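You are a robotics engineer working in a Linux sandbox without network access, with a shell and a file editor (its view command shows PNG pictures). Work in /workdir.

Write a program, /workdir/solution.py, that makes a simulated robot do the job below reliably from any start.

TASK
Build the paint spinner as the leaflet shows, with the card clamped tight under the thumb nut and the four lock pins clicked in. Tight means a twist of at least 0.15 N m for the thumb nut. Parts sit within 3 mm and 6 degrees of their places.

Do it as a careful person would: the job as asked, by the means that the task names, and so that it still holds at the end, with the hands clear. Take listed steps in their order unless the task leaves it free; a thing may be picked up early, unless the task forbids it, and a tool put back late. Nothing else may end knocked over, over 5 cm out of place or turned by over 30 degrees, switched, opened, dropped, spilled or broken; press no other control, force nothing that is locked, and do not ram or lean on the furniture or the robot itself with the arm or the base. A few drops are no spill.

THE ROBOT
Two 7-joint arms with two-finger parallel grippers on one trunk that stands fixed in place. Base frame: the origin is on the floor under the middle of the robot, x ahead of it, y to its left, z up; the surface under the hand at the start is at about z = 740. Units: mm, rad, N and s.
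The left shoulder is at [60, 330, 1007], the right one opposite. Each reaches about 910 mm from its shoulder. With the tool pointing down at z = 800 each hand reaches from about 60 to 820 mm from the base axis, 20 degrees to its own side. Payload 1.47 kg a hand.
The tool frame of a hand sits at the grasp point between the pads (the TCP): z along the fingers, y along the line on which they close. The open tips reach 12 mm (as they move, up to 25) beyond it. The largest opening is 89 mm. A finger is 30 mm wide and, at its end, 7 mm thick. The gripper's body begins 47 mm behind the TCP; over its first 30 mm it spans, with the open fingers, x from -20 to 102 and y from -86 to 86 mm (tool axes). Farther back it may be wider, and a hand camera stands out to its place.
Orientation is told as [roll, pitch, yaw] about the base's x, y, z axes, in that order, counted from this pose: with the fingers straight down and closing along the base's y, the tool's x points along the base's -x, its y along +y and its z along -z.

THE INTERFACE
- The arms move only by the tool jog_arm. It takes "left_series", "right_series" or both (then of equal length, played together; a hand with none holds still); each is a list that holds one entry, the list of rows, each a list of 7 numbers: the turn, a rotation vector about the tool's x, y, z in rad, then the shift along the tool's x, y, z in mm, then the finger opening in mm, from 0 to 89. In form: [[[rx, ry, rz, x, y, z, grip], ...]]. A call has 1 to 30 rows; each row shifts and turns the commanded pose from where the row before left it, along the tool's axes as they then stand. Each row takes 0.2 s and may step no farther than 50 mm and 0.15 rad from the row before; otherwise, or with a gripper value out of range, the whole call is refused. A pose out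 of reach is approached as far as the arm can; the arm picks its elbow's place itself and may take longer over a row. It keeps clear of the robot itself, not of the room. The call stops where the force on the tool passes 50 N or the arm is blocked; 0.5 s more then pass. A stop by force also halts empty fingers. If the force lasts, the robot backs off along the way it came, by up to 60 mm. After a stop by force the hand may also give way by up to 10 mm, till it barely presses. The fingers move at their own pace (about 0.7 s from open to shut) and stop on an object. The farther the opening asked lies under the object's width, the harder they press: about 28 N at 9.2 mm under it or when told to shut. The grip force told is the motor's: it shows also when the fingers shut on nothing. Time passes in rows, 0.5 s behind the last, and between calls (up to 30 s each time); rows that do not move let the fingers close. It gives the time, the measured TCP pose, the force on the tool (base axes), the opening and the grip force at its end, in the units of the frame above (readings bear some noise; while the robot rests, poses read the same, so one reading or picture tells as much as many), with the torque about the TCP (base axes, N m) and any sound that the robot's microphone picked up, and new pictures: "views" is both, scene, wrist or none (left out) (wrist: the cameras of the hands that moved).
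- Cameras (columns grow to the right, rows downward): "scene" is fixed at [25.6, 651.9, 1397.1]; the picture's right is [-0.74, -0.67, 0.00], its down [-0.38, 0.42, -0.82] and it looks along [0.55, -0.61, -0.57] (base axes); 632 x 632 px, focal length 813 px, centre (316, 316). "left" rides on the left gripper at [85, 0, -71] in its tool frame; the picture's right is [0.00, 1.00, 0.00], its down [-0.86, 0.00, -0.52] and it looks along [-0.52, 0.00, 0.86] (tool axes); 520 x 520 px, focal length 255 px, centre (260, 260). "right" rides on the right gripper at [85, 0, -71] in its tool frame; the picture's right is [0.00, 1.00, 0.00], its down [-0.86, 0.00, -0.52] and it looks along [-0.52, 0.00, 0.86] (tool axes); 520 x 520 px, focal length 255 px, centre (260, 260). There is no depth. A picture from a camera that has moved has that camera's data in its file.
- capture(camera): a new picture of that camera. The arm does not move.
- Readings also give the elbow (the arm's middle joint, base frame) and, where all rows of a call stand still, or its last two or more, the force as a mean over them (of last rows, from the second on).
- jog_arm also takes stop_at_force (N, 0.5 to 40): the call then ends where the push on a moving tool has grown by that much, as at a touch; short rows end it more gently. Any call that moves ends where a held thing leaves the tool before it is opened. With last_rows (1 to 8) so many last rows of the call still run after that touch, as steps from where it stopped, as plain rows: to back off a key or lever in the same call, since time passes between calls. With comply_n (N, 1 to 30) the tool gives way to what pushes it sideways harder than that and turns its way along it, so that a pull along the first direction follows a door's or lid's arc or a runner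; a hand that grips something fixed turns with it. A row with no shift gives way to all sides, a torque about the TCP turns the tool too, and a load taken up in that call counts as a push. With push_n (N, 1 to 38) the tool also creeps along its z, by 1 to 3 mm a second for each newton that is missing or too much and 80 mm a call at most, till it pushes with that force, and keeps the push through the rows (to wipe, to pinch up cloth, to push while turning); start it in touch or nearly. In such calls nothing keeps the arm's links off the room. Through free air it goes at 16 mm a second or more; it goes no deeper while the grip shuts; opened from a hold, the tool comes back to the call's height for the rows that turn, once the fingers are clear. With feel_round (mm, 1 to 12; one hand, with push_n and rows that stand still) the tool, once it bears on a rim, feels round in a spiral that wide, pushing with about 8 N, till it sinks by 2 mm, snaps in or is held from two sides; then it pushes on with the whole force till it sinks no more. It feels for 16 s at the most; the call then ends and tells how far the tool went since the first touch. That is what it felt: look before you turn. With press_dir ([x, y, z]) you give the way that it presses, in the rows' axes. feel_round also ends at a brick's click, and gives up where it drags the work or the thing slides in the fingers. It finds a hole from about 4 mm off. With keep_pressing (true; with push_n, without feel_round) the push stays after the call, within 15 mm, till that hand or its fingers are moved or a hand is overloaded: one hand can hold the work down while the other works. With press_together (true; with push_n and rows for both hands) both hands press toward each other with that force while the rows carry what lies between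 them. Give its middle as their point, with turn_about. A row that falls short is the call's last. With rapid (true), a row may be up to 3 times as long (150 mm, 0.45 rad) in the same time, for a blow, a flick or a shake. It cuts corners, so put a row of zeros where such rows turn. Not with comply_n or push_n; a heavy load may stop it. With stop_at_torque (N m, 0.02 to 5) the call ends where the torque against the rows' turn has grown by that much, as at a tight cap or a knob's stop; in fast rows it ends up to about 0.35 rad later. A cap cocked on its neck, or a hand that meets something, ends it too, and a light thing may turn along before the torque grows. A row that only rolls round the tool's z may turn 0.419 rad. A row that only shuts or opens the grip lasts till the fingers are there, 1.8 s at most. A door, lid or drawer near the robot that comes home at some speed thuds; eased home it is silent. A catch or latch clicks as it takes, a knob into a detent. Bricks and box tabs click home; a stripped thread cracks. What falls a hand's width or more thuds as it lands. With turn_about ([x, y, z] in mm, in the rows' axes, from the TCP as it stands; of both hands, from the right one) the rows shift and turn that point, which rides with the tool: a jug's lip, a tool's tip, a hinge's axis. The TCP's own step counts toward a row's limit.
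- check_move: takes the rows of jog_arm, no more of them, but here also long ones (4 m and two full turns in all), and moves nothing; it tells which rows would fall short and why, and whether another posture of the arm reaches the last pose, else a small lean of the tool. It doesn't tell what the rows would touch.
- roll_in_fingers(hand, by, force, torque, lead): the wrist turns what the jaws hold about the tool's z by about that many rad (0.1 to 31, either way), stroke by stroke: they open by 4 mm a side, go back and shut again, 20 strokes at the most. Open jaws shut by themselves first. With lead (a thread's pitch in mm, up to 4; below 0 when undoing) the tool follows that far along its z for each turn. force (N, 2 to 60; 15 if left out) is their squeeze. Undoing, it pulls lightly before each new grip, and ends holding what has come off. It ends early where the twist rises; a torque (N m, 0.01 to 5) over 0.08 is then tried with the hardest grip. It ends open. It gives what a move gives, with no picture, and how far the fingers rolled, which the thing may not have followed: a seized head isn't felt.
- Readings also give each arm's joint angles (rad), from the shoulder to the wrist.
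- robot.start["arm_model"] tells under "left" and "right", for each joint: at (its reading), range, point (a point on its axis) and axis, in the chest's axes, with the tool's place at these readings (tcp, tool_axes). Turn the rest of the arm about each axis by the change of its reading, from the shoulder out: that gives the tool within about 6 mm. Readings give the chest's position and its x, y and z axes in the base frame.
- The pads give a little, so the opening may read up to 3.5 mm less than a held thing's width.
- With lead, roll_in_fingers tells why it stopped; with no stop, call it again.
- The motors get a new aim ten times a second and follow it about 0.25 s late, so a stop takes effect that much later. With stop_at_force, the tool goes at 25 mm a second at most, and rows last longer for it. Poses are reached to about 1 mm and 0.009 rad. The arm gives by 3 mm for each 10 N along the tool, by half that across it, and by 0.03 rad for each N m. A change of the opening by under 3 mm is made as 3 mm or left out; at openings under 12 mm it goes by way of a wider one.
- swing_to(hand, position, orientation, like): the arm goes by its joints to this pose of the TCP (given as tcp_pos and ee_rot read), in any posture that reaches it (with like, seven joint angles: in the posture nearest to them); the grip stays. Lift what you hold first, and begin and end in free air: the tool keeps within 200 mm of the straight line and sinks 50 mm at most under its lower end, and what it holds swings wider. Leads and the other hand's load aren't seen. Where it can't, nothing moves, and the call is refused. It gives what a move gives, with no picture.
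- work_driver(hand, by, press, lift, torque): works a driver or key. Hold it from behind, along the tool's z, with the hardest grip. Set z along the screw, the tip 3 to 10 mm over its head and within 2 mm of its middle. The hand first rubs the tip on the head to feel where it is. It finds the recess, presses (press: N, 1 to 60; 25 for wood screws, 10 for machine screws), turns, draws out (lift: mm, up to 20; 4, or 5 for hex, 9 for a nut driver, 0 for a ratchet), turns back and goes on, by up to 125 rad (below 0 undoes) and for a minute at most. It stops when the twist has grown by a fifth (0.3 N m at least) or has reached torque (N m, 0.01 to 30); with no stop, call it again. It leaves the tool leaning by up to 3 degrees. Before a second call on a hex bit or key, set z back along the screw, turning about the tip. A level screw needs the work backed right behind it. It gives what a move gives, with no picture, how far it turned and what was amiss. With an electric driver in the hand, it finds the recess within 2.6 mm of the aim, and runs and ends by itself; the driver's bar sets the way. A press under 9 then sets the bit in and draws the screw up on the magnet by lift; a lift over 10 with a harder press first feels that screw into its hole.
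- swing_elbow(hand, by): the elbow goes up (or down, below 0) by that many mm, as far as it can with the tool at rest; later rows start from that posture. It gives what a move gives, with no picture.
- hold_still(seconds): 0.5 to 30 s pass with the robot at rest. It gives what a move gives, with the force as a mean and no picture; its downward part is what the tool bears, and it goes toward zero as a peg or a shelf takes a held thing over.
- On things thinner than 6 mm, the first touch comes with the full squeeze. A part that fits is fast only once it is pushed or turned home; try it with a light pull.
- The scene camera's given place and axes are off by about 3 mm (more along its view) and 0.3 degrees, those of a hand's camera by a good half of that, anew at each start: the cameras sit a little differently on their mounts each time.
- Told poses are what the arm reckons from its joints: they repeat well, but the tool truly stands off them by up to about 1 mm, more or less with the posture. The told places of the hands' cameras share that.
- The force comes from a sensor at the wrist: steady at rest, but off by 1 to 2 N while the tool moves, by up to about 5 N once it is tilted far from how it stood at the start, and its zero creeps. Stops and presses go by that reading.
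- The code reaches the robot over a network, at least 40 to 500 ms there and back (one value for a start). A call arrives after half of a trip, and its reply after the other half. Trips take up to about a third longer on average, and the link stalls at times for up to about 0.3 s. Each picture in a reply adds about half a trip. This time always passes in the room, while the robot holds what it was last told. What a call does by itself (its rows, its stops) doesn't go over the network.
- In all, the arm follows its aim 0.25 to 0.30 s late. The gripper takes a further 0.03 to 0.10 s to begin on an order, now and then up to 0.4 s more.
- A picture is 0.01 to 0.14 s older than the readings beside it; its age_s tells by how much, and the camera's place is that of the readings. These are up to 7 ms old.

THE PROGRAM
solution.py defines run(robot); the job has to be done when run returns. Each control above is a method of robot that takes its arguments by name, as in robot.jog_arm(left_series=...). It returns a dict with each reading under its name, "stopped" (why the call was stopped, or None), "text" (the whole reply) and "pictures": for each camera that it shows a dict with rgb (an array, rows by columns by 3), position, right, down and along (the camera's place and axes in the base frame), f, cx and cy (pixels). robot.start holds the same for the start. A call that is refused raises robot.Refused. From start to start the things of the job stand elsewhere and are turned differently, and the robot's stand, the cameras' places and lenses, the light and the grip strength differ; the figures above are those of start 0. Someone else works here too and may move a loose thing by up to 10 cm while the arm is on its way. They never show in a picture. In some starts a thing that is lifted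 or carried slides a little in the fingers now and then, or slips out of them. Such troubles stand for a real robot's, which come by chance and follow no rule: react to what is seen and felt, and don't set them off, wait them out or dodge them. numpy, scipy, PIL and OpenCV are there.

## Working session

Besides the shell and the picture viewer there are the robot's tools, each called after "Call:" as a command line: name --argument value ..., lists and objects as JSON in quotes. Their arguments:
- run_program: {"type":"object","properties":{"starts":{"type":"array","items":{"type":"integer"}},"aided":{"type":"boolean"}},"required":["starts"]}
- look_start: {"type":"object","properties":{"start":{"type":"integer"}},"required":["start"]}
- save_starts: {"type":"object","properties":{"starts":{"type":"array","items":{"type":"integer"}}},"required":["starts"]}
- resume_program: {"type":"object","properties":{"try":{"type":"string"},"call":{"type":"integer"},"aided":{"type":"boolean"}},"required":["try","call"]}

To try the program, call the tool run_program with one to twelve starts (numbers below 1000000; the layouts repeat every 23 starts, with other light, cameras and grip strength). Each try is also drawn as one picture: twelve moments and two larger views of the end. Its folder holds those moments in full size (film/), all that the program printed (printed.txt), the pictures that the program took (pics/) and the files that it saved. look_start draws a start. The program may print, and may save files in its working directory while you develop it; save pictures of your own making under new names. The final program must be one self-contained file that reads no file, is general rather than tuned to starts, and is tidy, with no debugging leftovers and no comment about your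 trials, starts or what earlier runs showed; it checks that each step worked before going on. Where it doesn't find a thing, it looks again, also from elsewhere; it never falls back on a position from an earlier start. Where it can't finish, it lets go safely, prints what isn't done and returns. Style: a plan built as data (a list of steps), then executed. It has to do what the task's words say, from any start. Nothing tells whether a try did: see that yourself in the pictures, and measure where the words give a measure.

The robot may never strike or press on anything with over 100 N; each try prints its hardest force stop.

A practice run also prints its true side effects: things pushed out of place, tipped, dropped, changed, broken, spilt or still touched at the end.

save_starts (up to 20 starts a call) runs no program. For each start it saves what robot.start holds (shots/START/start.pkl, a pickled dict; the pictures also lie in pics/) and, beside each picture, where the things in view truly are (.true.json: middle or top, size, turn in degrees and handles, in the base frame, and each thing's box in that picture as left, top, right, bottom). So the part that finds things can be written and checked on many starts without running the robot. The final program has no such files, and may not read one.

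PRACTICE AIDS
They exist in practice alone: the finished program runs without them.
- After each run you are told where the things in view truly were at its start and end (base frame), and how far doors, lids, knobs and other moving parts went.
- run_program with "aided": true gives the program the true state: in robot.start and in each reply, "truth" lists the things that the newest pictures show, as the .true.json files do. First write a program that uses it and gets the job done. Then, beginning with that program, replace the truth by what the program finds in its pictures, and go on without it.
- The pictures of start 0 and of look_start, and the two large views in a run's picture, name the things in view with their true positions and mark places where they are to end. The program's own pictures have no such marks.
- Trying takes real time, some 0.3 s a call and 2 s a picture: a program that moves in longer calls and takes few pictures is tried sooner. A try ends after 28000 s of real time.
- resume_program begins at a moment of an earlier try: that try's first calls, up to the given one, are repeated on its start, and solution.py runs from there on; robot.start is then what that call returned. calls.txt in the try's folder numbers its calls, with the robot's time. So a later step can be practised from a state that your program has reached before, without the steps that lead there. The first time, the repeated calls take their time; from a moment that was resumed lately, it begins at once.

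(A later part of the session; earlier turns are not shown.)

```bash
cd /workdir && cat dev/p3_shapes.py dev/p4_vision.py
```

```text
# ---------------------------------------------------------------- shapes

def circle(radius, count=36, x=0.0):
    angles = 2 * math.pi * np.arange(count) / count
    radius = radius * 3 / (2 + math.cos(math.pi / count) ** 2)
    return np.c_[x + radius * np.cos(angles), radius * np.sin(angles)]


def oblong(x0, x1, y0, y1):
    return np.array([[x1, y1], [x0, y1], [x0, y0], [x1, y0]], float)


def prism(outline, z0, z1):
    """The corners of a convex solid."""
    return np.vstack([np.c_[outline, np.full(len(outline), z)] for z in (z0, z1)])


def box(x0, x1, y0, y1, z0, z1):
    return prism(oblong(x0, x1, y0, y1), z0, z1)


def ring(outer, inner, z0, z1):
    """A plate with a hole, as convex solids."""
    return [prism(np.array([outer[i - 1], outer[i], inner[i], inner[i - 1]]), z0, z1)
            for i in range(len(outer))]


def square(half, count):
    points = circle(1.0, count)
    return half * points / np.abs(points).max(axis=1, keepdims=True)


def lugs(z0, z1):
    half = np.array([[91.3, 0], [91.3, 4.9], [85.7, 11], [81, 11], [64, 11], [64, 4.9]], float)
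    outer = np.vstack([half, [[64, 0]], half[:0:-1] * (1, -1)])
    lug = ring(outer, circle(3.25, 12, HOLE_RADIUS), z0, z1)
    return [solid @ spin(rad(angle)).T for angle in (45, 135, 225, 315) for solid in lug]


def fingertips(opening):
    """The ends of both fingers in the tool frame, as the hand's camera sees them."""
    end, gap = tip_reach(opening) - 1.1, opening / 2 + 0.2

    def plate(half, top, corner, y0, y1):
        edge = [(half, end - 26), (half, top - corner), (half - 0.3 * corner, top - 0.3 * corner),
                (half - corner, top)]
        return np.array([(s * x, y, z) for x, z in edge for s in (1, -1) for y in (y0, y1)])

    finger = [plate(15.2, end, 2.5, gap + 1.8, gap + 7.1), plate(14.7, end - 0.9, 2.9, gap, gap + 1.8),
              box(-8, 8.6, gap + 3, gap + 13, end - 26, end - 9.7)]
    return [solid * (1, s, 1) for solid in finger for s in (1, -1)]


def gripper_boxes(opening):
    """The gripper with its camera and wrist in the tool frame, as x, y and z ranges."""
    end, gap = tip_reach(opening), opening / 2
    finger = [(-15, 15, gap, gap + 7, end - 42, end),
              (-8, 8, gap, gap + 13, end - 42, end - 7),
              (-18, 18, gap, gap + 22, end - 54, end - 36),
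              (-18, 18, 8, gap + 36, -50, end - 52),
              (-20, 20, 8, 52 + 0.4 * opening, -80, end - 60)]
    boxes = finger + [(x0, x1, -y1, -y0, z0, z1) for x0, x1, y0, y1, z0, z1 in finger]
    return np.array(boxes + [(-30, 30, -50, 50, -85, -47), (-38, 38, -54, 54, -150, -70),
                             (-58, 0, -17, 17, -125, -82), (30, 80, -10, 10, -140, -85),
                             (72, 112, -17, 17, -102, -64), (-48, 48, -48, 48, -260, -140)], float)


@functools.lru_cache(maxsize=None)
def gripper_points(opening):
    """Points all over the gripper's surface, in the tool frame."""
    faces = []
    for ranges in gripper_boxes(opening):
        ticks = [np.linspace(a, b, math.ceil((b - a) / 6) + 1) for a, b in ranges.reshape(3, 2)]
        grid = np.stack(np.meshgrid(*ticks), axis=-1)
        outside = np.ones(grid.shape[:3], bool)
        outside[1:-1, 1:-1, 1:-1] = False
        faces.append(grid[outside])
    return np.vstack(faces)


class Shape:
    """Convex solids of one colour; period is the turn after which they look the same.

    more are further solids that take up room but don't show in that colour.
    """

    def __init__(self, colour, solids, period=None, more=()):
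        self.colour, self.period = colour, period
        self.corners = np.vstack(solids)
        cuts = np.cumsum([0] + [len(solid) for solid in solids])
        self.solids = [slice(a, b) for a, b in zip(cuts, cuts[1:])]
        self.top = self.corners[:, 2].max()
        self.middle = (self.corners[:, 2].min() + self.top) / 2
        self.radius = np.hypot(*self.corners[:, :2].T).max()
        self.whole = Shape(colour, [*solids, *more]) if more else self


TABLE = 740.0
HOLE_RADIUS = 80.9
PIN_HEAD, PIN_SHANK = 11.3, 10.0
LYING = turn(vec(0, QUARTER, 0)).T
SPINDLE = prism(circle(3.5, 12), 34, 56)
SHAPES = {
    "leaflet": Shape("pale", [np.vstack([box(-96, -94, -210, 210, 0, 1),
                                         box(38, 40, -210, 210, 264, 265)])], 2 * math.pi,
                     [box(-97 + 9.6 * i, 97, -210, 210, 0, 19 * (i + 1)) for i in range(14)]),
    "tub": Shape("teal", ring(circle(66.05, 48), circle(63, 48), 0, 30) + lugs(24, 30) +
                 ring(circle(65, 24), square(19, 24), 0, 4.5), QUARTER),
    "collar": Shape("yellow", ring(circle(66.2, 48), circle(62.8, 48), 5.5, 38.7) + lugs(5.5, 9.3) +
                    ring(circle(63, 48), circle(59.6, 48), 0, 7), QUARTER),
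    "card": Shape("white", ring(circle(51.5), circle(6.3), 0, 1.2)),
    "base": Shape("pale", [np.vstack([prism(circle(59.6), 13, 13.2), prism(circle(50.3), 14, 22)]),
                           prism(circle(18, 12), 22, 34)],
                  more=[prism(circle(60), 0, 13), box(-18, 18, -18, 18, 22, 34), SPINDLE]),
    "platter": Shape("black", [prism(circle(49.6), 14.6, 16.6)],
                     more=[prism(circle(10, 12), 0, 15), prism(circle(6, 12), 16, 34)]),
    "pin holder": Shape("wood", [box(-72.3, 72.3, -19.5, 19.5, 0, 16)], math.pi),
    "platter rest": Shape("wood", [prism(circle(34.6), 0, 8.2), prism(circle(3, 8), 8, 18)]),
    "card rest": Shape("wood", [prism(circle(39), 0, 18)]),
    "nut": Shape("red", [prism(circle(15.8, 24), 0.5, 14.5)]),
    "pin": Shape("blue", [prism(circle(6.55, 16), -PIN_HEAD, 0) @ LYING,
                          np.vstack([prism(circle(2.45, 12), 0, 8.6),
                                     prism(circle(1.8, 12), 8.6, PIN_SHANK)]) @ LYING], 2 * math.pi),
    "bearing": Shape("pale", ring(circle(11.7, 24), circle(4.3, 24), 9.5, 10),
                     more=[prism(circle(12, 24), 0, 10)]),
    "boss": Shape("pale", [box(-18, 18, -18, 18, 27, 34)], QUARTER),
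}


class Thing:
    """A shape at a pose; p is the middle of its foot, or of a pin's shoulder."""

    def __init__(self, kind, p, rot=None, shape=None):
        self.kind, self.shape = kind, shape or SHAPES[kind]
        self.p = np.array(p, float)
        self.rot = np.eye(3) if rot is None else rot
        self.quality = 0.0

    @property
    def yaw(self):
        return azimuth_of(self.rot[:, 0])

    @property
    def tilt(self):
        return math.acos(min(1.0, self.rot[2, 2]))

    def at(self, p, rot=None):
        return Thing(self.kind, p, self.rot if rot is None else rot, self.shape)

    def whole(self):
        return Thing(self.kind, self.p, self.rot, self.shape.whole)

    def corners(self):
        return self.shape.corners @ self.rot.T + self.p

    def distance(self, p):
        return length((self.p - p)[:2])


def gripper_at(p, rot, opening, own=False):
    """A gripper as a thing that hides others; its own camera sees only the fingers."""
    boxes = gripper_boxes(opening)[:10 if own else None]
    return Thing("gripper", p, rot, Shape("dark", [box(*ranges) for ranges in boxes]))


# ---------------------------------------------------------------- seeing

def colour_masks(rgb):
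    """Sorts the pixels by their colour relative to the table top's."""
    smooth = cv2.GaussianBlur(rgb, (0, 0), 0.7) + 8
    r, g, b = smooth[:430:2, ::2].reshape(-1, 3).T
    pink = (r > 1.24 * g) & (r < 1.9 * g) & (b > 1.02 * g) & (b < r) & (r > 80)
    table = (np.median(np.c_[r, g, b][pink], axis=0) if pink.sum() > 300
             else vec(187, 133, 156))
    red, light, blue = np.moveaxis(np.log(smooth / table), 2, 0)
    red, blue = red - light, blue - light
    neutral = (red > -0.7) & (red < -0.18) & (blue > -0.25) & (blue < 0.25)
    return {
        "table": (np.abs(red - 0.04) < 0.2) & (np.abs(blue) < 0.16) & (light > -1.2),
        "teal": (red < -0.75) & (blue < 0.25) & (blue > -0.45),
        "yellow": (blue < -0.72) & (red > -0.5) & (red < 0.35),
        "wood": (blue < -0.22) & (blue > -1.1) & (red > -0.32) & (red < 0.4),
        "blue": (blue > 0.3) & (blue - red > 0.65),
        "red": (red > 0.42) & (red - blue > 0.42),
        "pale": neutral & (light > -0.75),
        "white": neutral & (light > -0.3),
        "black": (red < -0.1) & (red > -0.7) & (np.abs(blue - 0.1) < 0.33) & (light < -0.6),
        "dark": light < -0.9,
    }


class View:
    """One picture with its camera's place; hidden marks what grippers cover."""

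    def __init__(self, picture, eye, axes):
        self.rgb = np.asarray(picture["rgb"], np.float32)
        self.f, self.centre = picture["f"], vec(picture["cx"], picture["cy"]) - 0.5
        self.eye, self.axes = eye, axes
        self.masks = colour_masks(self.rgb)
        self.hidden = np.zeros(self.rgb.shape[:2], bool)

    def pixels(self, points):
        local = (points - self.eye) @ self.axes.T
        return self.centre + self.f * local[..., :2] / np.maximum(local[..., 2:], 8.0)

    def depth(self, points):
        return (points - self.eye) @ self.axes[2]

    def on_level(self, pixels, z):
        """Where the rays through the pixels meet a level plane."""
        rays = ((pixels - self.centre) / self.f) @ self.axes[:2] + self.axes[2]
        return self.eye + rays * (z - self.eye[2]) / np.minimum(rays[..., 2:], -0.02)

    def draw(self, things, grow=0, scale=1):
        mask = np.zeros(np.multiply(self.hidden.shape, scale), np.uint8)
        for thing in things:
            corners = thing.corners()
            ahead = self.depth(corners) > 8
            pixels = np.round(16 * ((self.pixels(corners) + 0.5) * scale - 0.5)).astype(np.int32)
            for solid in thing.shape.solids:
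                if ahead[solid].sum() > 2:
                    cv2.fillConvexPoly(mask, cv2.convexHull(pixels[solid][ahead[solid]]), 1, shift=4)
        if grow:
            mask = cv2.dilate(mask, np.ones((2 * grow + 1,) * 2, np.uint8))
        return mask > 0

    def behind(self, things, grow=2):
        """The same view with these things counted as hiding what lies behind them."""
        view = copy.copy(self)
        view.hidden = self.hidden | self.draw([thing.whole() for thing in things], grow)
        return view

    @staticmethod
    def sample(image, pixels, outside=0.0):
        grid = pixels.astype(np.float32)
        return cv2.remap(image.astype(np.float32, copy=False), grid[..., 0], grid[..., 1],
                         cv2.INTER_LINEAR, borderValue=outside)

    def outline(self, thing):
        """Points on the thing's visible silhouette, with its outward normals in the picture."""
        corners = thing.corners()
        pixels = self.pixels(corners).astype(np.float32)
        starts, ends = [], []
        for solid in thing.shape.solids:
            hull = solid.start + cv2.convexHull(pixels[solid], returnPoints=False).ravel()
            starts += [*hull]
            ends += [*hull[1:], hull[0]]
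        sides = pixels[ends] - pixels[starts]
        sizes = np.linalg.norm(sides, axis=1) + 1e-6
        counts = np.clip(np.round(sizes / 2.5), sizes > 0.7, 60).astype(int)
        side = np.repeat(np.arange(len(sizes)), counts)
        share = (np.arange(len(side)) - (np.cumsum(counts) - counts)[side] + 0.5) / counts[side]
        points = corners[starts][side] + share[:, None] * (corners[ends] - corners[starts])[side]
        normals = (sides[:, ::-1] * (1, -1) / sizes[:, None])[side]
        if not len(points):
            return points, normals
        at = self.pixels(points)
        covered = self.sample(self.draw([thing], scale=3), 3 * (at + 0.8 * normals)[None] + 1, 1.0)
        keep = (covered[0] < 0.3) & (self.sample(self.hidden, at[None], 1.0)[0] < 0.3)
        return points[keep], normals[keep]

    def edges(self, points, normals, colour, reach):
        """How many pixels along each normal the colour really ends; NaN where it doesn't."""
        steps = np.arange(-reach - 3, reach + 4)
        at = self.pixels(points)
        line = at[:, None] + steps[None, :, None] * normals[:, None]
        inside = self.sample(self.masks[colour], line)
        blocked = self.sample(self.hidden, line, 1.0) > 0.3
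        count = len(steps) - 5
        drop = sum(inside[:, i:i + count] - inside[:, 5 - i:5 - i + count] for i in range(3)) / 3
        drop[blocked[:, :count] | blocked[:, 5:]] = 0
        offsets = steps[:count] + 2.5
        best = np.argmax(np.where(drop > 0.55, drop - 0.4 * np.abs(offsets) / reach, -1), axis=1)
        found = drop[np.arange(len(at)), best] > 0.55
        shift = offsets[best]
        fine = np.arange(-2.5, 2.6, 0.5)
        for _ in range(2):
            line = at[:, None] + (shift[:, None] + fine)[..., None] * normals[:, None]
            shades = self.sample(self.rgb, line)
            inner, outer = shades[:, :2].mean(axis=1), shades[:, -2:].mean(axis=1)
            contrast = inner - outer
            share = (((shades[:, 1:-1] - outer[:, None]) * contrast[:, None]).sum(axis=2) /
                     ((contrast ** 2).sum(axis=1)[:, None] + 30))
            shift = shift + np.clip(4.5 * (np.clip(share, -0.1, 1.1).mean(axis=1) - 0.5), -1, 1)
        return np.where(found, shift, np.nan)


ON_LEVEL = (30, 30, 0, 0, 0, 0.5)


def fit(views, guess, freedom=ON_LEVEL, reaches=(6, 4, 2, 2), frame=np.eye(3)):
    """Moves a thing till its silhouette lies on its colour's edges in the views.

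    freedom tells how far it may be off: along the frame's axes in mm and about them in rad.
    """
    thing, moved = guess.at(guess.p), np.zeros(6)
    ways = np.kron(np.eye(2), frame) * freedom
    if not guess.shape.period:
        ways[3:] -= np.outer(guess.rot[:, 2], guess.rot[:, 2] @ ways[3:])
    for reach in reaches:
        rows, misses, expected = [], [], 0
        for view in views:
            points, normals = view.outline(thing)
            if not len(points):
                continue
            expected += len(points)
            miss = view.edges(points, normals, thing.shape.colour, reach)
            slope = np.stack([((view.pixels(points + 0.1 * axis) - view.pixels(points)) *
                               normals).sum(axis=1) / 0.1 for axis in np.eye(3)], axis=1)
            rows.append(np.c_[slope, np.cross(points - thing.p, slope)][~np.isnan(miss)])
            misses.append(miss[~np.isnan(miss)])
        if sum(map(len, misses)) < 6:
            return guess.at(guess.p)
        rows, misses = np.vstack(rows) @ ways, np.concatenate(misses)
        step = np.zeros(6)
        for width in np.geomspace(reach / 2, reach / 6, 4):
            weight = 1 / (1 + ((misses - rows @ step) / width) ** 2)
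            step = np.linalg.solve(rows.T @ (rows * weight[:, None]) + 2 * np.eye(6),
                                   rows.T @ (misses * weight) - 2 * moved)
        moved += step
        thing = thing.at(thing.p + ways[:3] @ step, turn(ways[3:] @ step) @ thing.rot)
        thing.quality = float((np.abs(misses - rows @ step) < 1.0).sum()) / max(expected, 16)
    return thing


def slide_onto(view, guess, reach):
    """The level shift and the yaw at which the silhouette covers most of its colour."""
    own, table = view.masks[guess.shape.colour], view.masks["table"]
    votes = np.where(view.hidden, -0.1, 1.25 * own - 0.75 * table - 0.25).astype(np.float32)
    votes = np.pad(votes, 2 * reach, constant_values=-0.1)
    wide = copy.copy(view)
    wide.centre, wide.hidden = view.centre + reach, np.pad(view.hidden, reach)
    period = guess.shape.period
    best, most = guess, -np.inf
    for yaw in np.arange(0, period, rad(20 if guess.shape.radius < 20 else 10)) if period else [0]:
        thing = guess.at(guess.p, spin(wrap(yaw, period or 1.0)) @ guess.rot)
        mask = wide.draw([thing]).astype(np.uint8)
        x, y, w, h = cv2.boundingRect(mask)
        if w == 0:
            continue
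        scores = cv2.matchTemplate(votes[y:y + h + 2 * reach, x:x + w + 2 * reach],
                                   mask[y:y + h, x:x + w].astype(np.float32), cv2.TM_CCORR)
        _, score, _, where = cv2.minMaxLoc(scores)
        if score > most:
            middle = thing.p + UP * thing.shape.middle
            there = view.on_level(view.pixels(middle) + where - reach, middle[2])
            best, most = thing.at(thing.p + there - middle), score
    return best


def shown(view, thing):
    """Which part of the thing's silhouette has its colour; none if the table shows through it."""
    mask = cv2.erode(view.draw([thing]).astype(np.uint8), np.ones((2, 2), np.uint8)) > 0
    seen = mask & ~view.hidden
    if (seen & view.masks["table"]).sum() >= 0.3 * seen.sum():
        return 0.0
    pixels = view.pixels(thing.corners())
    framed = np.mean(((pixels > 0) & (pixels < len(mask))).all(axis=1))
    return framed * (seen & view.masks[thing.shape.colour]).sum() / mask.sum()


def is_gone(view, thing):
    """Whether the table shows where a thing should be."""
    pixels = view.pixels(thing.corners())
    if (view.sample(view.hidden, pixels[None], 1.0) < 0.5).mean() < 0.6:
        return False
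    around = view.draw([thing], grow=3) & ~view.hidden
    seen = view.draw([thing]) & around
    return (view.masks["table"][seen].sum() > 0.7 * seen.sum() > 10 and
            view.masks[thing.shape.colour][around].sum() < 0.2 * seen.sum())


def search(view, kind, level, where, others=()):
    """The things of a kind that stand at that level, best first; where(points) says where to look."""
    shape = SHAPES[kind]
    middle = level + shape.middle
    free = view.masks[shape.colour] & ~view.behind(others, grow=1).hidden
    free = cv2.morphologyEx(free.astype(np.uint8), cv2.MORPH_OPEN, np.ones((3, 3), np.uint8))
    found = []
    for _ in range(10):
        count, labels, stats, centres = cv2.connectedComponentsWithStats(free)
        places = view.on_level(centres, middle)
        sizes = stats[:, cv2.CC_STAT_AREA] * where(places)
        blob = 1 + int(np.argmax(np.r_[sizes[1:], 0.5]))
        if blob == count:
            break
        guess = Thing(kind, vec(*places[blob, :2], level))
        drawn = view.draw([guess]).sum()
        if 0.08 * drawn < sizes[blob] < 8 * drawn:
            reach = int(4 + 0.8 * shape.radius * view.f / view.depth(guess.p))
            if shape.radius > 20:
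                guess = slide_onto(view, guess, reach)
            thing = fit([view], slide_onto(view, guess, min(reach, 20)), reaches=(4, 3, 2, 2))
            part = shown(view, thing)
            if thing.quality > 0.4 and part > 0.3 and where(thing.p):
                thing.quality *= part
                found.append(thing)
                before = free.sum()
                free[view.draw([thing], grow=2)] = 0
                if free.sum() < before - 0.2 * sizes[blob]:
                    continue
        free[labels == blob] = 0
    return sorted(found, key=lambda thing: -thing.quality)


def boss_yaw(view, base):
    """Which way the base's square boss is turned, from the edges on and round its top."""
    ticks = np.arange(-27.0, 27.1, 0.5)
    xs, ys = np.meshgrid(ticks, ticks)
    pixels = view.pixels(np.dstack([xs, ys, np.full_like(xs, 34.0)]) + base.p)
    spindle = Thing("spindle", base.p, shape=Shape("pale", [SPINDLE]))
    clear = view.sample(view.behind([spindle], grow=4).hidden, pixels, 1.0) == 0
    grey = cv2.GaussianBlur(view.sample(view.rgb.mean(axis=2), pixels), (0, 0), 1.5)
    along_y, along_x = np.gradient(grey)
    slopes = (along_x + 1j * along_y)[clear & (np.hypot(xs, ys) < 27) & (np.hypot(xs, ys) > 13)]
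    return float(np.angle((slopes ** 4 / (np.abs(slopes) ** 2 + 1e-6)).sum())) / 4


def table_extent(views):
    """The least and the greatest x and y of the table top, as far as the views show it."""
    xs, ys = np.arange(150.0, 1150, 5), np.arange(-900.0, 900, 5)
    grid = np.dstack([*np.meshgrid(xs, ys), np.full((len(ys), len(xs)), TABLE)])
    seen, pink = np.zeros((2, *grid.shape[:2]))
    for view in views:
        pixels = view.pixels(grid)
        clear = (view.sample(view.hidden, pixels, 1.0) < 0.1) & (view.depth(grid) > 50)
        seen += clear
        pink += clear * view.sample(view.masks["table"], pixels)
    top = cv2.morphologyEx((pink > 0.6 * seen).astype(np.uint8), cv2.MORPH_OPEN, np.ones((5, 5)))
    along, across = xs[top.sum(axis=0) > 70], ys[top.sum(axis=1) > 40]
    if not len(along) or not len(across):
        raise Trouble("the table is not to be seen")
    return vec(along[0], across[0]), vec(along[-1], across[-1])


def find_leaflet(views, where):
    """The leaflet, from the front edge of the largest pale patch on the table."""
    best = None
    for view in views:
        rows, columns = np.indices(view.hidden.shape)
        places = view.on_level(np.dstack([columns, rows]), TABLE)
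        pale = (view.masks["pale"] & ~view.hidden & where(places)).astype(np.uint8)
        pale = cv2.morphologyEx(pale, cv2.MORPH_CLOSE, np.ones((3, 3), np.uint8))
        count, labels = cv2.connectedComponents(cv2.erode(pale, np.ones((5, 5), np.uint8)))
        for patch in (places[labels == label] for label in range(1, count)):
            front = patch[patch[:, 0] < patch[:, 0].min() + 45]
            if np.ptp(front[:, 1]) < 150:
                continue
            for y in (front[:, 1].min() + 210, front[:, 1].max() - 210):
                thing = fit(views, Thing("leaflet", vec(front[:, 0].min() + 100, y, TABLE)),
                            (60, 60, 0, 0, 0, 0.1), (24, 16, 8, 4, 3))
                if best is None or thing.quality > best.quality:
                    best = thing
    return best if best and best.quality > 0.15 else None
```

```bash
cd /workdir && cat dev/p5_bench.py dev/p6_handling.py
```

```text
# ---------------------------------------------------------------- the table and what is on it

COUNTS = {"tub": 1, "collar": 1, "base": 1, "card": 1, "platter": 1, "pin holder": 1,
          "platter rest": 1, "nut": 1, "pin": 4, "bearing": 1}
MOVABLE = ("base", "tub", "bearing", "platter", "nut", "collar", "pin")
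LEVELS = {"card": 18.0, "pin": 6.6}
MAY_LEAN = (12, 12, 6, 0.06, 0.06, 0.5)


def level_of(kind):
    return TABLE + LEVELS.get(kind, 0.0)


class Relief:
    """The heights of things on a grid over the table, widened by several margins."""

    CELL, CORNER, SIZE = 2.0, vec(100, -1000), (1000, 550)
    MARGINS = (16, 10, 6, 3)

    def __init__(self, things, limits):
        self.heights = np.full(self.SIZE, np.inf, np.float32)
        (x0, y0), (x1, y1) = self.cells(np.array(limits))
        self.heights[y0:y1, x0:x1] = TABLE + 0.4
        solids = []
        for thing in things:
            corners = thing.whole().corners()
            solids += [corners[solid] for solid in thing.shape.whole.solids]
        for solid in sorted(solids, key=lambda solid: solid[:, 2].max()):
            cv2.fillConvexPoly(self.heights, cv2.convexHull(self.cells(solid)), solid[:, 2].max() + 2)
        self.widened = {margin: cv2.dilate(self.heights, cv2.getStructuringElement(
            cv2.MORPH_ELLIPSE, (2 * (margin // 2) + 1,) * 2)) for margin in self.MARGINS}

    def cells(self, points):
        cells = np.round((points[..., :2] - self.CORNER) / self.CELL).astype(np.int32)
        return np.clip(cells, 0, (self.SIZE[1] - 1, self.SIZE[0] - 1)).astype(np.int32)

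    def room(self, points):
        """The widest margin that the points keep from everything; 0 if they keep none."""
        x, y = self.cells(points).T
        return next((margin for margin in self.MARGINS
                     if (points[:, 2] > self.widened[margin][y, x]).all()), 0)


class Bench:
    """What is known of the table: things lie about on it, built is the spinner so far."""

    def __init__(self, hands):
        self.hands = hands
        self.things, self.built = [], []
        self.low, self.high = vec(300, -600), vec(1000, 600)

    def on_table(self, points):
        return ((points[..., :2] > self.low) & (points[..., :2] < self.high)).all(axis=-1)

    def of(self, kind):
        return [thing for thing in self.things if thing.kind == kind]

    def part(self, kind):
        return next((thing for thing in self.built if thing.kind == kind), None)

    def all(self, but=()):
        return [thing for thing in self.things + self.built if thing not in but]

    def loads(self):
        return [hand.held() for hand in self.hands if hand.load]

    def lacking(self, kind):
        return COUNTS[kind] - sum(thing.kind == kind for thing in self.all() + self.loads())

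    def relief(self, things=None):
        limits = (Relief.CORNER[0], self.low[1] - 110), (self.high[0], self.high[1] + 110)
        return Relief(self.all() if things is None else things, limits)

    def review(self, views):
        """Forgets the things in whose place the table shows, and searches for those it lacks."""
        views = [view.behind(self.loads()) for view in views]
        self.things = [thing for thing in self.things if thing.kind not in COUNTS
                       or not any(is_gone(view, thing) for view in views)]
        for kind in filter(self.lacking, COUNTS):
            found = [(thing, view) for view in views
                     for thing in search(view, kind, level_of(kind), self.on_table, self.all())]
            for thing, view in sorted(found, key=lambda pair: -pair[0].quality):
                if self.lacking(kind) > 0 and all(thing.distance(t.p) > 12 for t in self.of(kind)):
                    self.things.append(thing)
                    if kind == "platter":
                        self.measure(view, thing)
                    if kind == "card" and not self.of("card rest"):
                        self.things.append(Thing("card rest", vec(*thing.p[:2], TABLE)))

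    def measure(self, view, thing):
        """Corrects a thing's pose from a view; tells whether the view shows it there."""
        neighbours = [other for other in self.all(but=[thing])
                      if other.whole().corners()[:, 2].max() > thing.corners()[:, 2].max() + 2]
        view = view.behind(neighbours + self.loads())
        freedom = MAY_LEAN if thing.kind == "platter" else ON_LEVEL
        fits = [fit([view], guess, freedom, (8, 5, 3, 2, 2))
                for guess in (thing, slide_onto(view, thing, 20))]
        best = max(fits, key=lambda found: found.quality * shown(view, found))
        if best.quality < 0.4 or shown(view, best) < 0.2:
            return False
        thing.p, thing.rot = best.p, best.rot
        if thing.kind == "platter" and thing.tilt < rad(2.5):
            foot = min((TABLE, TABLE + 8), key=lambda z: abs(z - thing.p[2]))
            if abs(foot - thing.p[2]) < 4:
                best = fit([view], Thing("platter", vec(*thing.p[:2], foot)), reaches=(6, 3, 2))
                thing.p, thing.rot = best.p, best.rot
        if thing.kind == "base":
            thing.rot = spin(boss_yaw(view, thing))
        return True

    def measure_around(self, view, middle):
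        for thing in self.all(but=[middle, *self.built]):
            if thing.kind in COUNTS and thing.distance(middle.p) < 80 + thing.shape.radius:
                pixels = view.pixels(thing.corners())
                if (view.sample(view.hidden, pixels[None], 1.0) < 0.5).mean() > 0.7:
                    self.measure(view, thing)

    def follow_spinner(self, view):
        """Corrects the spinner's place from a view; tells whether the view shows it there."""
        known = self.part("collar") or self.part("tub") or self.part("base")
        view = view.behind(self.loads())
        seen = fit([view], known, reaches=(8, 5, 3, 2, 2))
        if seen.quality < 0.4:
            seen = next(iter(search(view, known.kind, known.p[2], self.on_table, self.things)), None)
            if seen is None:
                return False
        if known.kind == "base" and seen.distance(known.p) > 3:
            seen.rot = spin(boss_yaw(view, seen))
        twist, old = spin(wrap(seen.yaw - known.yaw, QUARTER)), known.p
        for thing in self.built:
            thing.p, thing.rot = seen.p + twist @ (thing.p - old), twist @ thing.rot
        return True

    def free_spots(self, radius, keep_free):
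        """Places with room for a thing, each with how far it is from all else."""
        relief = self.relief(self.all() + keep_free)
        x, y = np.meshgrid(*(np.arange(size) * relief.CELL for size in relief.SIZE[::-1]))
        places = np.dstack([x, y]) + relief.CORNER
        free = (relief.heights < TABLE + 1) & self.on_table(places - 15) & self.on_table(places + 15)
        room = cv2.distanceTransform(free.astype(np.uint8), cv2.DIST_L2, 5) * relief.CELL - radius
        places, room = places[::8, ::8], room[::8, ::8]
        return zip(places[room > 12], room[room > 12])


# ---------------------------------------------------------------- choosing where a hand works

# opening and width of the grip, height of the fingertips on the part, its height on the
# spinner, and how far above that it first meets the part below
Part = namedtuple("Part", "opening width tips seat entry")
PARTS = {
    "base": Part(50, 36.0, 25.0, 0.0, 0.0),
    "tub": Part(22, 4.6, 13.0, 22.0, 12.0),
    "bearing": Part(34, 23.6, 2.0, 34.0, 22.0),
    "platter": Part(24, 11.6, 19.0, 44.0, 12.0),
    "card": Part(20, 0.0, 0.0, 60.8, 17.0),
    "nut": Part(43, 31.8, 3.0, 73.0, 5.0),
    "collar": Part(22, 4.6, 21.0, 47.0, 5.5),
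    "pin": Part(18, 4.8, -4.6, 56.5, PIN_SHANK),
}
FULL_STRETCH = 0.972
CRAMPED = {16: 0.0, 10: 3.0, 6: 10.0, 3: 30.0}
COMPASS = np.arange(24) * rad(15)


class Stance:
    """A pose in which a hand might work; it gets there from p + way_in."""

    def __init__(self, hand, p, rot, opening, cost=0.0, way_in=None, width=0.0, goal=None):
        self.hand, self.p, self.rot, self.opening = hand, p, rot, opening
        self.cost, self.width, self.goal = cost, width, goal
        self.way_in = 30 * UP if way_in is None else way_in

    def points(self):
        points = gripper_points(round(self.opening)) @ self.rot.T + self.p
        return np.vstack([points, points + self.way_in]) if self.way_in[2] < 20 else points

    def effort(self):
        """Grows with the arm's stretch and twist; None if the pose is out of reach."""
        hand = self.hand
        stretch = max(hand.chain.stretch(p, self.rot) for p in (self.p, self.p + self.way_in))
        if stretch > FULL_STRETCH:
            return None
        ahead = unit(level_part(self.p - hand.chain.shoulder))
        return (self.cost + 250 * max(0.0, stretch - 0.9) - 2.5 * self.rot[:, 0] @ ahead -
                0.02 * hand.outward * self.p[1] - 10 * hand.is_at(self.p + self.way_in, self.rot, 12))

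    def suits_joints(self):
        joints, miss = self.hand.chain.posture(self.p, self.rot)
        return miss < 2 and abs(joints[6]) < 2.97


def choose(stances, relief, penalty=lambda stance: 0.0):
    """The best stance that is in reach and touches nothing, if there is one."""
    rated = []
    for stance in stances:
        effort = stance.effort()
        room = effort is not None and relief.room(stance.points())
        if room:
            rated.append((effort + CRAMPED[room] + penalty(stance), stance))
    rated.sort(key=lambda pair: pair[0])
    return next((stance for _, stance in rated if stance.suits_joints()), None)


def pinch(hand, thing, point, camera_side, lean, part, cost=0.0):
    """A grasp from above on a point of a thing, leaning about the line on which the jaws close."""
    rot = tool_axes(camera_side, lean)
    corner = point + part.tips * UP - heading(camera_side) * (
        min(15.0, 3.5 / math.tan(lean) - 3.5) if lean else 15.0)
    p = corner - rot @ vec(-15, 0, tip_reach(np.clip(19, part.width, part.opening)))
    rot = thing.rot @ rot
    way_in = -rot[:, 2] * (thing.shape.whole.top - part.tips + 20) / math.cos(lean)
    return Stance(hand, thing.p + thing.rot @ p, rot, part.opening, cost + 35 * lean, way_in, part.width)


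def shank_grasps(hands, pin):
    """The grasp that leaves a lying pin's head free for the other hand."""
    return [pinch(hand, pin, vec(16.5, 0, 0), math.pi, 0.0, PARTS["pin"]) for hand in hands]


def grasps(hands, thing):
    """All the ways to take a thing from above."""
    part = PARTS[thing.kind]
    if thing.kind in ("tub", "collar"):
        holds = [(64.5 * heading(a + off), a + off + side * QUARTER, part, 10 * abs(off))
                 for a in COMPASS[::6] for off in (0, -0.3, 0.3) for side in (1, -1)]
    elif thing.kind == "pin":
        across, along = part._replace(opening=23, width=13), part._replace(opening=31, width=21)
        holds = ([(vec(-5.5, 0, 0), side, across, 0) for side in (0, math.pi)] +
                 [(vec(-0.6, 0, 0), side, along, 10) for side in (QUARTER, -QUARTER)])
    else:
        holds = [(np.zeros(3), side, part, 0) for side in COMPASS[::6 if thing.kind == "base" else 1]]
    return [pinch(hand, thing, point, side, rad(lean), grip, cost)
            for hand in hands for point, side, grip, cost in holds for lean in (0, 14, 28, 42)]


def placings(hand, kind, p, yaw=0.0, cost=0.0, step=rad(30), lift=30.0):
    """The stances that put a hand's load level at p, in each turn that looks the same."""
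    goals = [Thing(kind, p, spin(yaw + a)) for a in np.arange(0, 6.28, step)]
    return [Stance(hand, *hand.pose_for(goal), hand.load_width + 10, cost, lift * UP, goal=goal)
            for goal in goals]


def distance_to(thing, p):
    """How far a point on the table is from a thing's outline."""
    hull = cv2.convexHull(thing.whole().corners()[:, :2].astype(np.float32))
    return -cv2.pointPolygonTest(hull, (float(p[0]), float(p[1])), True)


# ---------------------------------------------------------------- handling things

# x, y to the hand's own side, z and lean in degrees of the poses that overlook the table
OUTLOOKS = ((470, 260, 1020, 12), (660, 220, 1020, 28))
CLOSER_OUTLOOKS = ((440, 380, 930, 10), (620, 380, 930, 20), (700, 200, 950, 35),
                   (560, 90, 930, 10), (420, 130, 930, 0))
ROUTES = ((30, False), (55, False), (80, False), (110, False), (80, True), (110, True),
          (150, False), (150, True), (210, True))
FEELING_ROUND = ((0, 0), (1, 0), (-1, 0), (0, 1), (0, -1), (2, 0), (-2, 0),
                 (1, 1), (-1, -1), (1, -1), (-1, 1), (3, 0), (-3, 0))


def outlook(hand, x, y, z, lean):
    return vec(x, y * hand.outward, z), tool_axes(0.0, rad(lean))


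class Worker:
    """Finds, takes, carries and puts down things."""

    def __init__(self, robot):
        self.rig = Rig(robot)
        self.hands = self.rig.hands
        self.bench = Bench(self.hands)
        self.keep_free = []
        self.in_the_works = []

    def travel(self, hand, p, rot):
        """Takes a hand up, over everything on the table, and down to a pose."""
        relief = self.bench.relief()
        body = gripper_points(round(max(hand.opening, hand.grip)))
        if hand.load:
            body = np.vstack([body, hand.load.whole().corners()])
        for height, round_about in ROUTES:
            start, end = (vec(*at[:2], max(at[2], TABLE + height - (body @ axes[2]).min()))
                          for at, axes in ((hand.aim, hand.aim_rot), (p, rot)))
            detour = [(vec(min(at[0], 580), *at[1:]), axes)
                      for at, axes in ((start, hand.aim_rot), (end, rot)) if round_about]
            poses = hand.route([(start, hand.aim_rot)] * 3 + detour + [(end, rot)])
            across = [(at, axes) for at, axes in poses if at[2] > min(start[2], end[2]) - 0.1
                      and (at[2] > start[2] - 0.1 or length((at - start)[:2]) > 0.1)]
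            if all(relief.room(body @ axes.T + at - 12 * UP) >= 10 for at, axes in across):
                break
        else:
            raise Trouble(f"the {hand.side} hand has no free way")
        if hand.play(poses):
            raise Trouble(f"the {hand.side} hand met something on its way")
        if angle_between(hand.rot, rot) > 0.15:
            hand.swing(end + 40 * UP, rot)
        if not hand.is_at(p, rot, within=1.5) and hand.move(p, rot, pace=25.0):
            raise Trouble(f"the {hand.side} hand met something on its way")

    def park(self, hand):
        pose = outlook(hand, 500, 420, 960, 0)
        if not hand.is_at(*pose, within=20):
            self.travel(hand, *pose)
            if abs(hand.joints[2]) > 1.1 or abs(hand.joints[4]) > 1.5:
                hand.swing(*pose)

    def overlook(self, hand, outlooks):
        views = []
        for place in outlooks:
            self.travel(hand, *outlook(hand, *place))
            views.append(hand.look())
        return views

    def find(self, kind):
        """A loose thing of a kind; looks again, from more and more places, if none is known."""
        for outlooks in (OUTLOOKS, CLOSER_OUTLOOKS):
            for hand in self.hands:
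                if not self.bench.of(kind):
                    self.park(hand.other)
                    self.bench.review(self.overlook(hand, outlooks))
            if not self.bench.of(kind) and self.bench.of("platter") and kind in ("bearing", "pin"):
                self.set_aside(self.bench.of("platter")[0])
        if not self.bench.of(kind):
            raise Trouble(f"the {kind} is not to be seen")
        return self.bench.of(kind)[0]

    def sight(self, hand, thing):
        """Measures a thing and its neighbours from close by; looks round if it has gone."""
        view = hand.look()
        if self.bench.measure(view, thing):
            self.bench.measure_around(view, thing)
            return
        self.bench.things.remove(thing)
        self.travel(hand, vec(min(thing.p[0] - 20, 660), thing.p[1], TABLE + 210), tool_axes(0.0, rad(20)))
        self.bench.review([hand.look()])
        raise Moved(f"the {thing.kind} is not where it was")

    def make_way(self, stances, but=()):
        """The best of the stances, after setting aside what has to go for it."""
        stance = choose(stances, self.bench.relief(self.bench.all(but)))
        if stance:
            return stance
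        loose = [thing for thing in self.bench.things
                 if thing.kind in MOVABLE and thing not in (*but, *self.in_the_works)]
        reliefs = {thing: self.bench.relief([thing]) for thing in loose}

        def blockers(stance):
            points = stance.points()
            return [thing for thing in loose if reliefs[thing].room(points) < 6]

        stance = choose(stances, self.bench.relief(self.bench.all([*but, *loose])),
                        lambda stance: 40 * len(blockers(stance)))
        if not stance:
            raise Trouble("no hand can get at it")
        points = stance.points()
        lane = Thing("lane", np.zeros(3), shape=Shape("dark", [points[points[:, 2] < TABLE + 70]]))
        for thing in blockers(stance):
            self.set_aside(thing, keep_free=[lane])
        return stance

    def take(self, thing, ways=grasps, hands=None):
        """Picks a thing up; gives the hand that holds it."""
        self.in_the_works.append(thing)
        hand = None
        for _ in range(6):
            stance = self.make_way(ways(hands or self.hands, thing), but=[thing])
            above = stance.p + stance.way_in
            if stance.hand is hand and hand.is_at(above, stance.rot, within=8):
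                break
            hand = stance.hand
            self.park(hand.other)
            hand.grip = stance.opening
            self.travel(hand, above, stance.rot)
            self.sight(hand, thing)
        else:
            raise Trouble(f"the {thing.kind} looks different each time")
        self.in_the_works.remove(thing)
        hand.grip = stance.opening
        hand.settle(above, stance.rot, within=0.8)
        if hand.move(stance.p, pace=5.0, stop_at_force=5.0):
            hand.move(above, pace=15.0)
            raise Trouble(f"the fingers met something at the {thing.kind}")
        hand.settle(stance.p, stance.rot, within=0.7)
        if abs(hand.set_grip(0) - stance.width) > 2.5:
            hand.set_grip(stance.opening)
            hand.move(above, pace=15.0)
            raise Trouble(f"the fingers missed the {thing.kind}")
        hand.hold(thing)
        hand.load_width = hand.opening
        self.bench.things.remove(thing)
        hand.shift(22 * UP, pace=8.0)
        self.feel_load(hand)
        return hand

    @staticmethod
    def feel_load(hand):
        if hand.opening < hand.load_width - 3.0:
            kind, hand.load = hand.load.kind, None
            raise Trouble(f"the {kind} slipped out of the fingers")

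    def check_load(self, hand, view):
        """Corrects how the load sits in the fingers from a view."""
        self.feel_load(hand)
        freedom = (3, 0.1, 1.0, 0.0005, 0.003, 0.002)
        seen = fit([view], hand.held(), freedom, (10, 6, 3, 2, 2), hand.rot)
        if seen.quality > 0.35:
            hand.hold(seen)
        return seen.quality > 0.35

    @staticmethod
    def let_go(hand, way_out=None):
        """Opens the fingers and draws them back; gives the thing as it was left."""
        thing = hand.held()
        hand.set_grip(max(hand.opening + 10, 13))
        hand.load = None
        hand.shift(-40 * hand.rot[:, 2] if way_out is None else way_out, pace=10.0)
        return thing

    def set_down(self, hand, stances):
        """Puts the load on the table in the best of the stances."""
        stance = choose(stances, self.bench.relief())
        if not stance:
            raise Trouble(f"there is no room for the {hand.load.kind}")
        self.travel(hand, stance.p + stance.way_in, stance.rot)
        view = hand.look()
        self.check_load(hand, view)
        self.bench.review([view])
        if not self.bench.relief().room(stance.goal.whole().corners() + 2 * UP):
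            raise Moved(f"something lies where the {hand.load.kind} was to go")
        p, rot = hand.pose_for(stance.goal)
        hand.settle(p + 8 * UP, rot, within=0.6)
        hand.shift(-16 * UP, pace=1.5, stop_at_force=3.0)
        self.feel_load(hand)
        return stance.goal.at(vec(*self.let_go(hand).p[:2], stance.goal.p[2]))

    def put_aside(self, hand, keep_free=(), for_hand=None):
        """Puts the load on a free place that a hand reaches with ease."""
        thing, spots = hand.held(), []
        for xy, room in self.bench.free_spots(thing.shape.whole.radius, [*self.keep_free, *keep_free]):
            p = vec(*xy, level_of(thing.kind))
            stretch = min(h.chain.stretch(p + 70 * UP, FINGERS_DOWN)
                          for h in ([for_hand] if for_hand else self.hands))
            if 0.45 < stretch < 0.93 and hand.chain.stretch(p + 50 * UP, hand.rot) < 1.05:
                spots.append((max(0.0, 65 - room) + 0.06 * thing.distance(p), p))
        spots.sort(key=lambda spot: spot[0])
        stances = [stance for cost, p in spots[:60]
                   for stance in placings(hand, thing.kind, p, cost=cost, step=rad(45))]
        self.bench.things.append(self.set_down(hand, stances))

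    def set_aside(self, thing, keep_free=(), for_hand=None):
        self.put_aside(self.take(thing), [thing.at(thing.p), *keep_free], for_hand)

    def lower_in(self, hand, goal, entry, force=3.0, home=None):
        """Lowers the load to its goal, feeling round for the way in; gives the height it stops at."""
        p, rot = hand.pose_for(goal)
        ahead = unit(level_part(rot[:, 0]))
        for along, across in FEELING_ROUND:
            hand.settle(p + along * ahead + across * np.cross(UP, ahead) + (entry + 3) * UP, rot)
            hand.shift(-(entry + 6) * UP, pace=1.5, stop_at_force=force)
            self.feel_load(hand)
            if hand.p[2] - p[2] < (home or min(4.0, entry / 2)):
                return hand.p[2] - p[2]
            hand.shift(3 * UP)
        raise Trouble(f"the {goal.kind} does not go in")
```

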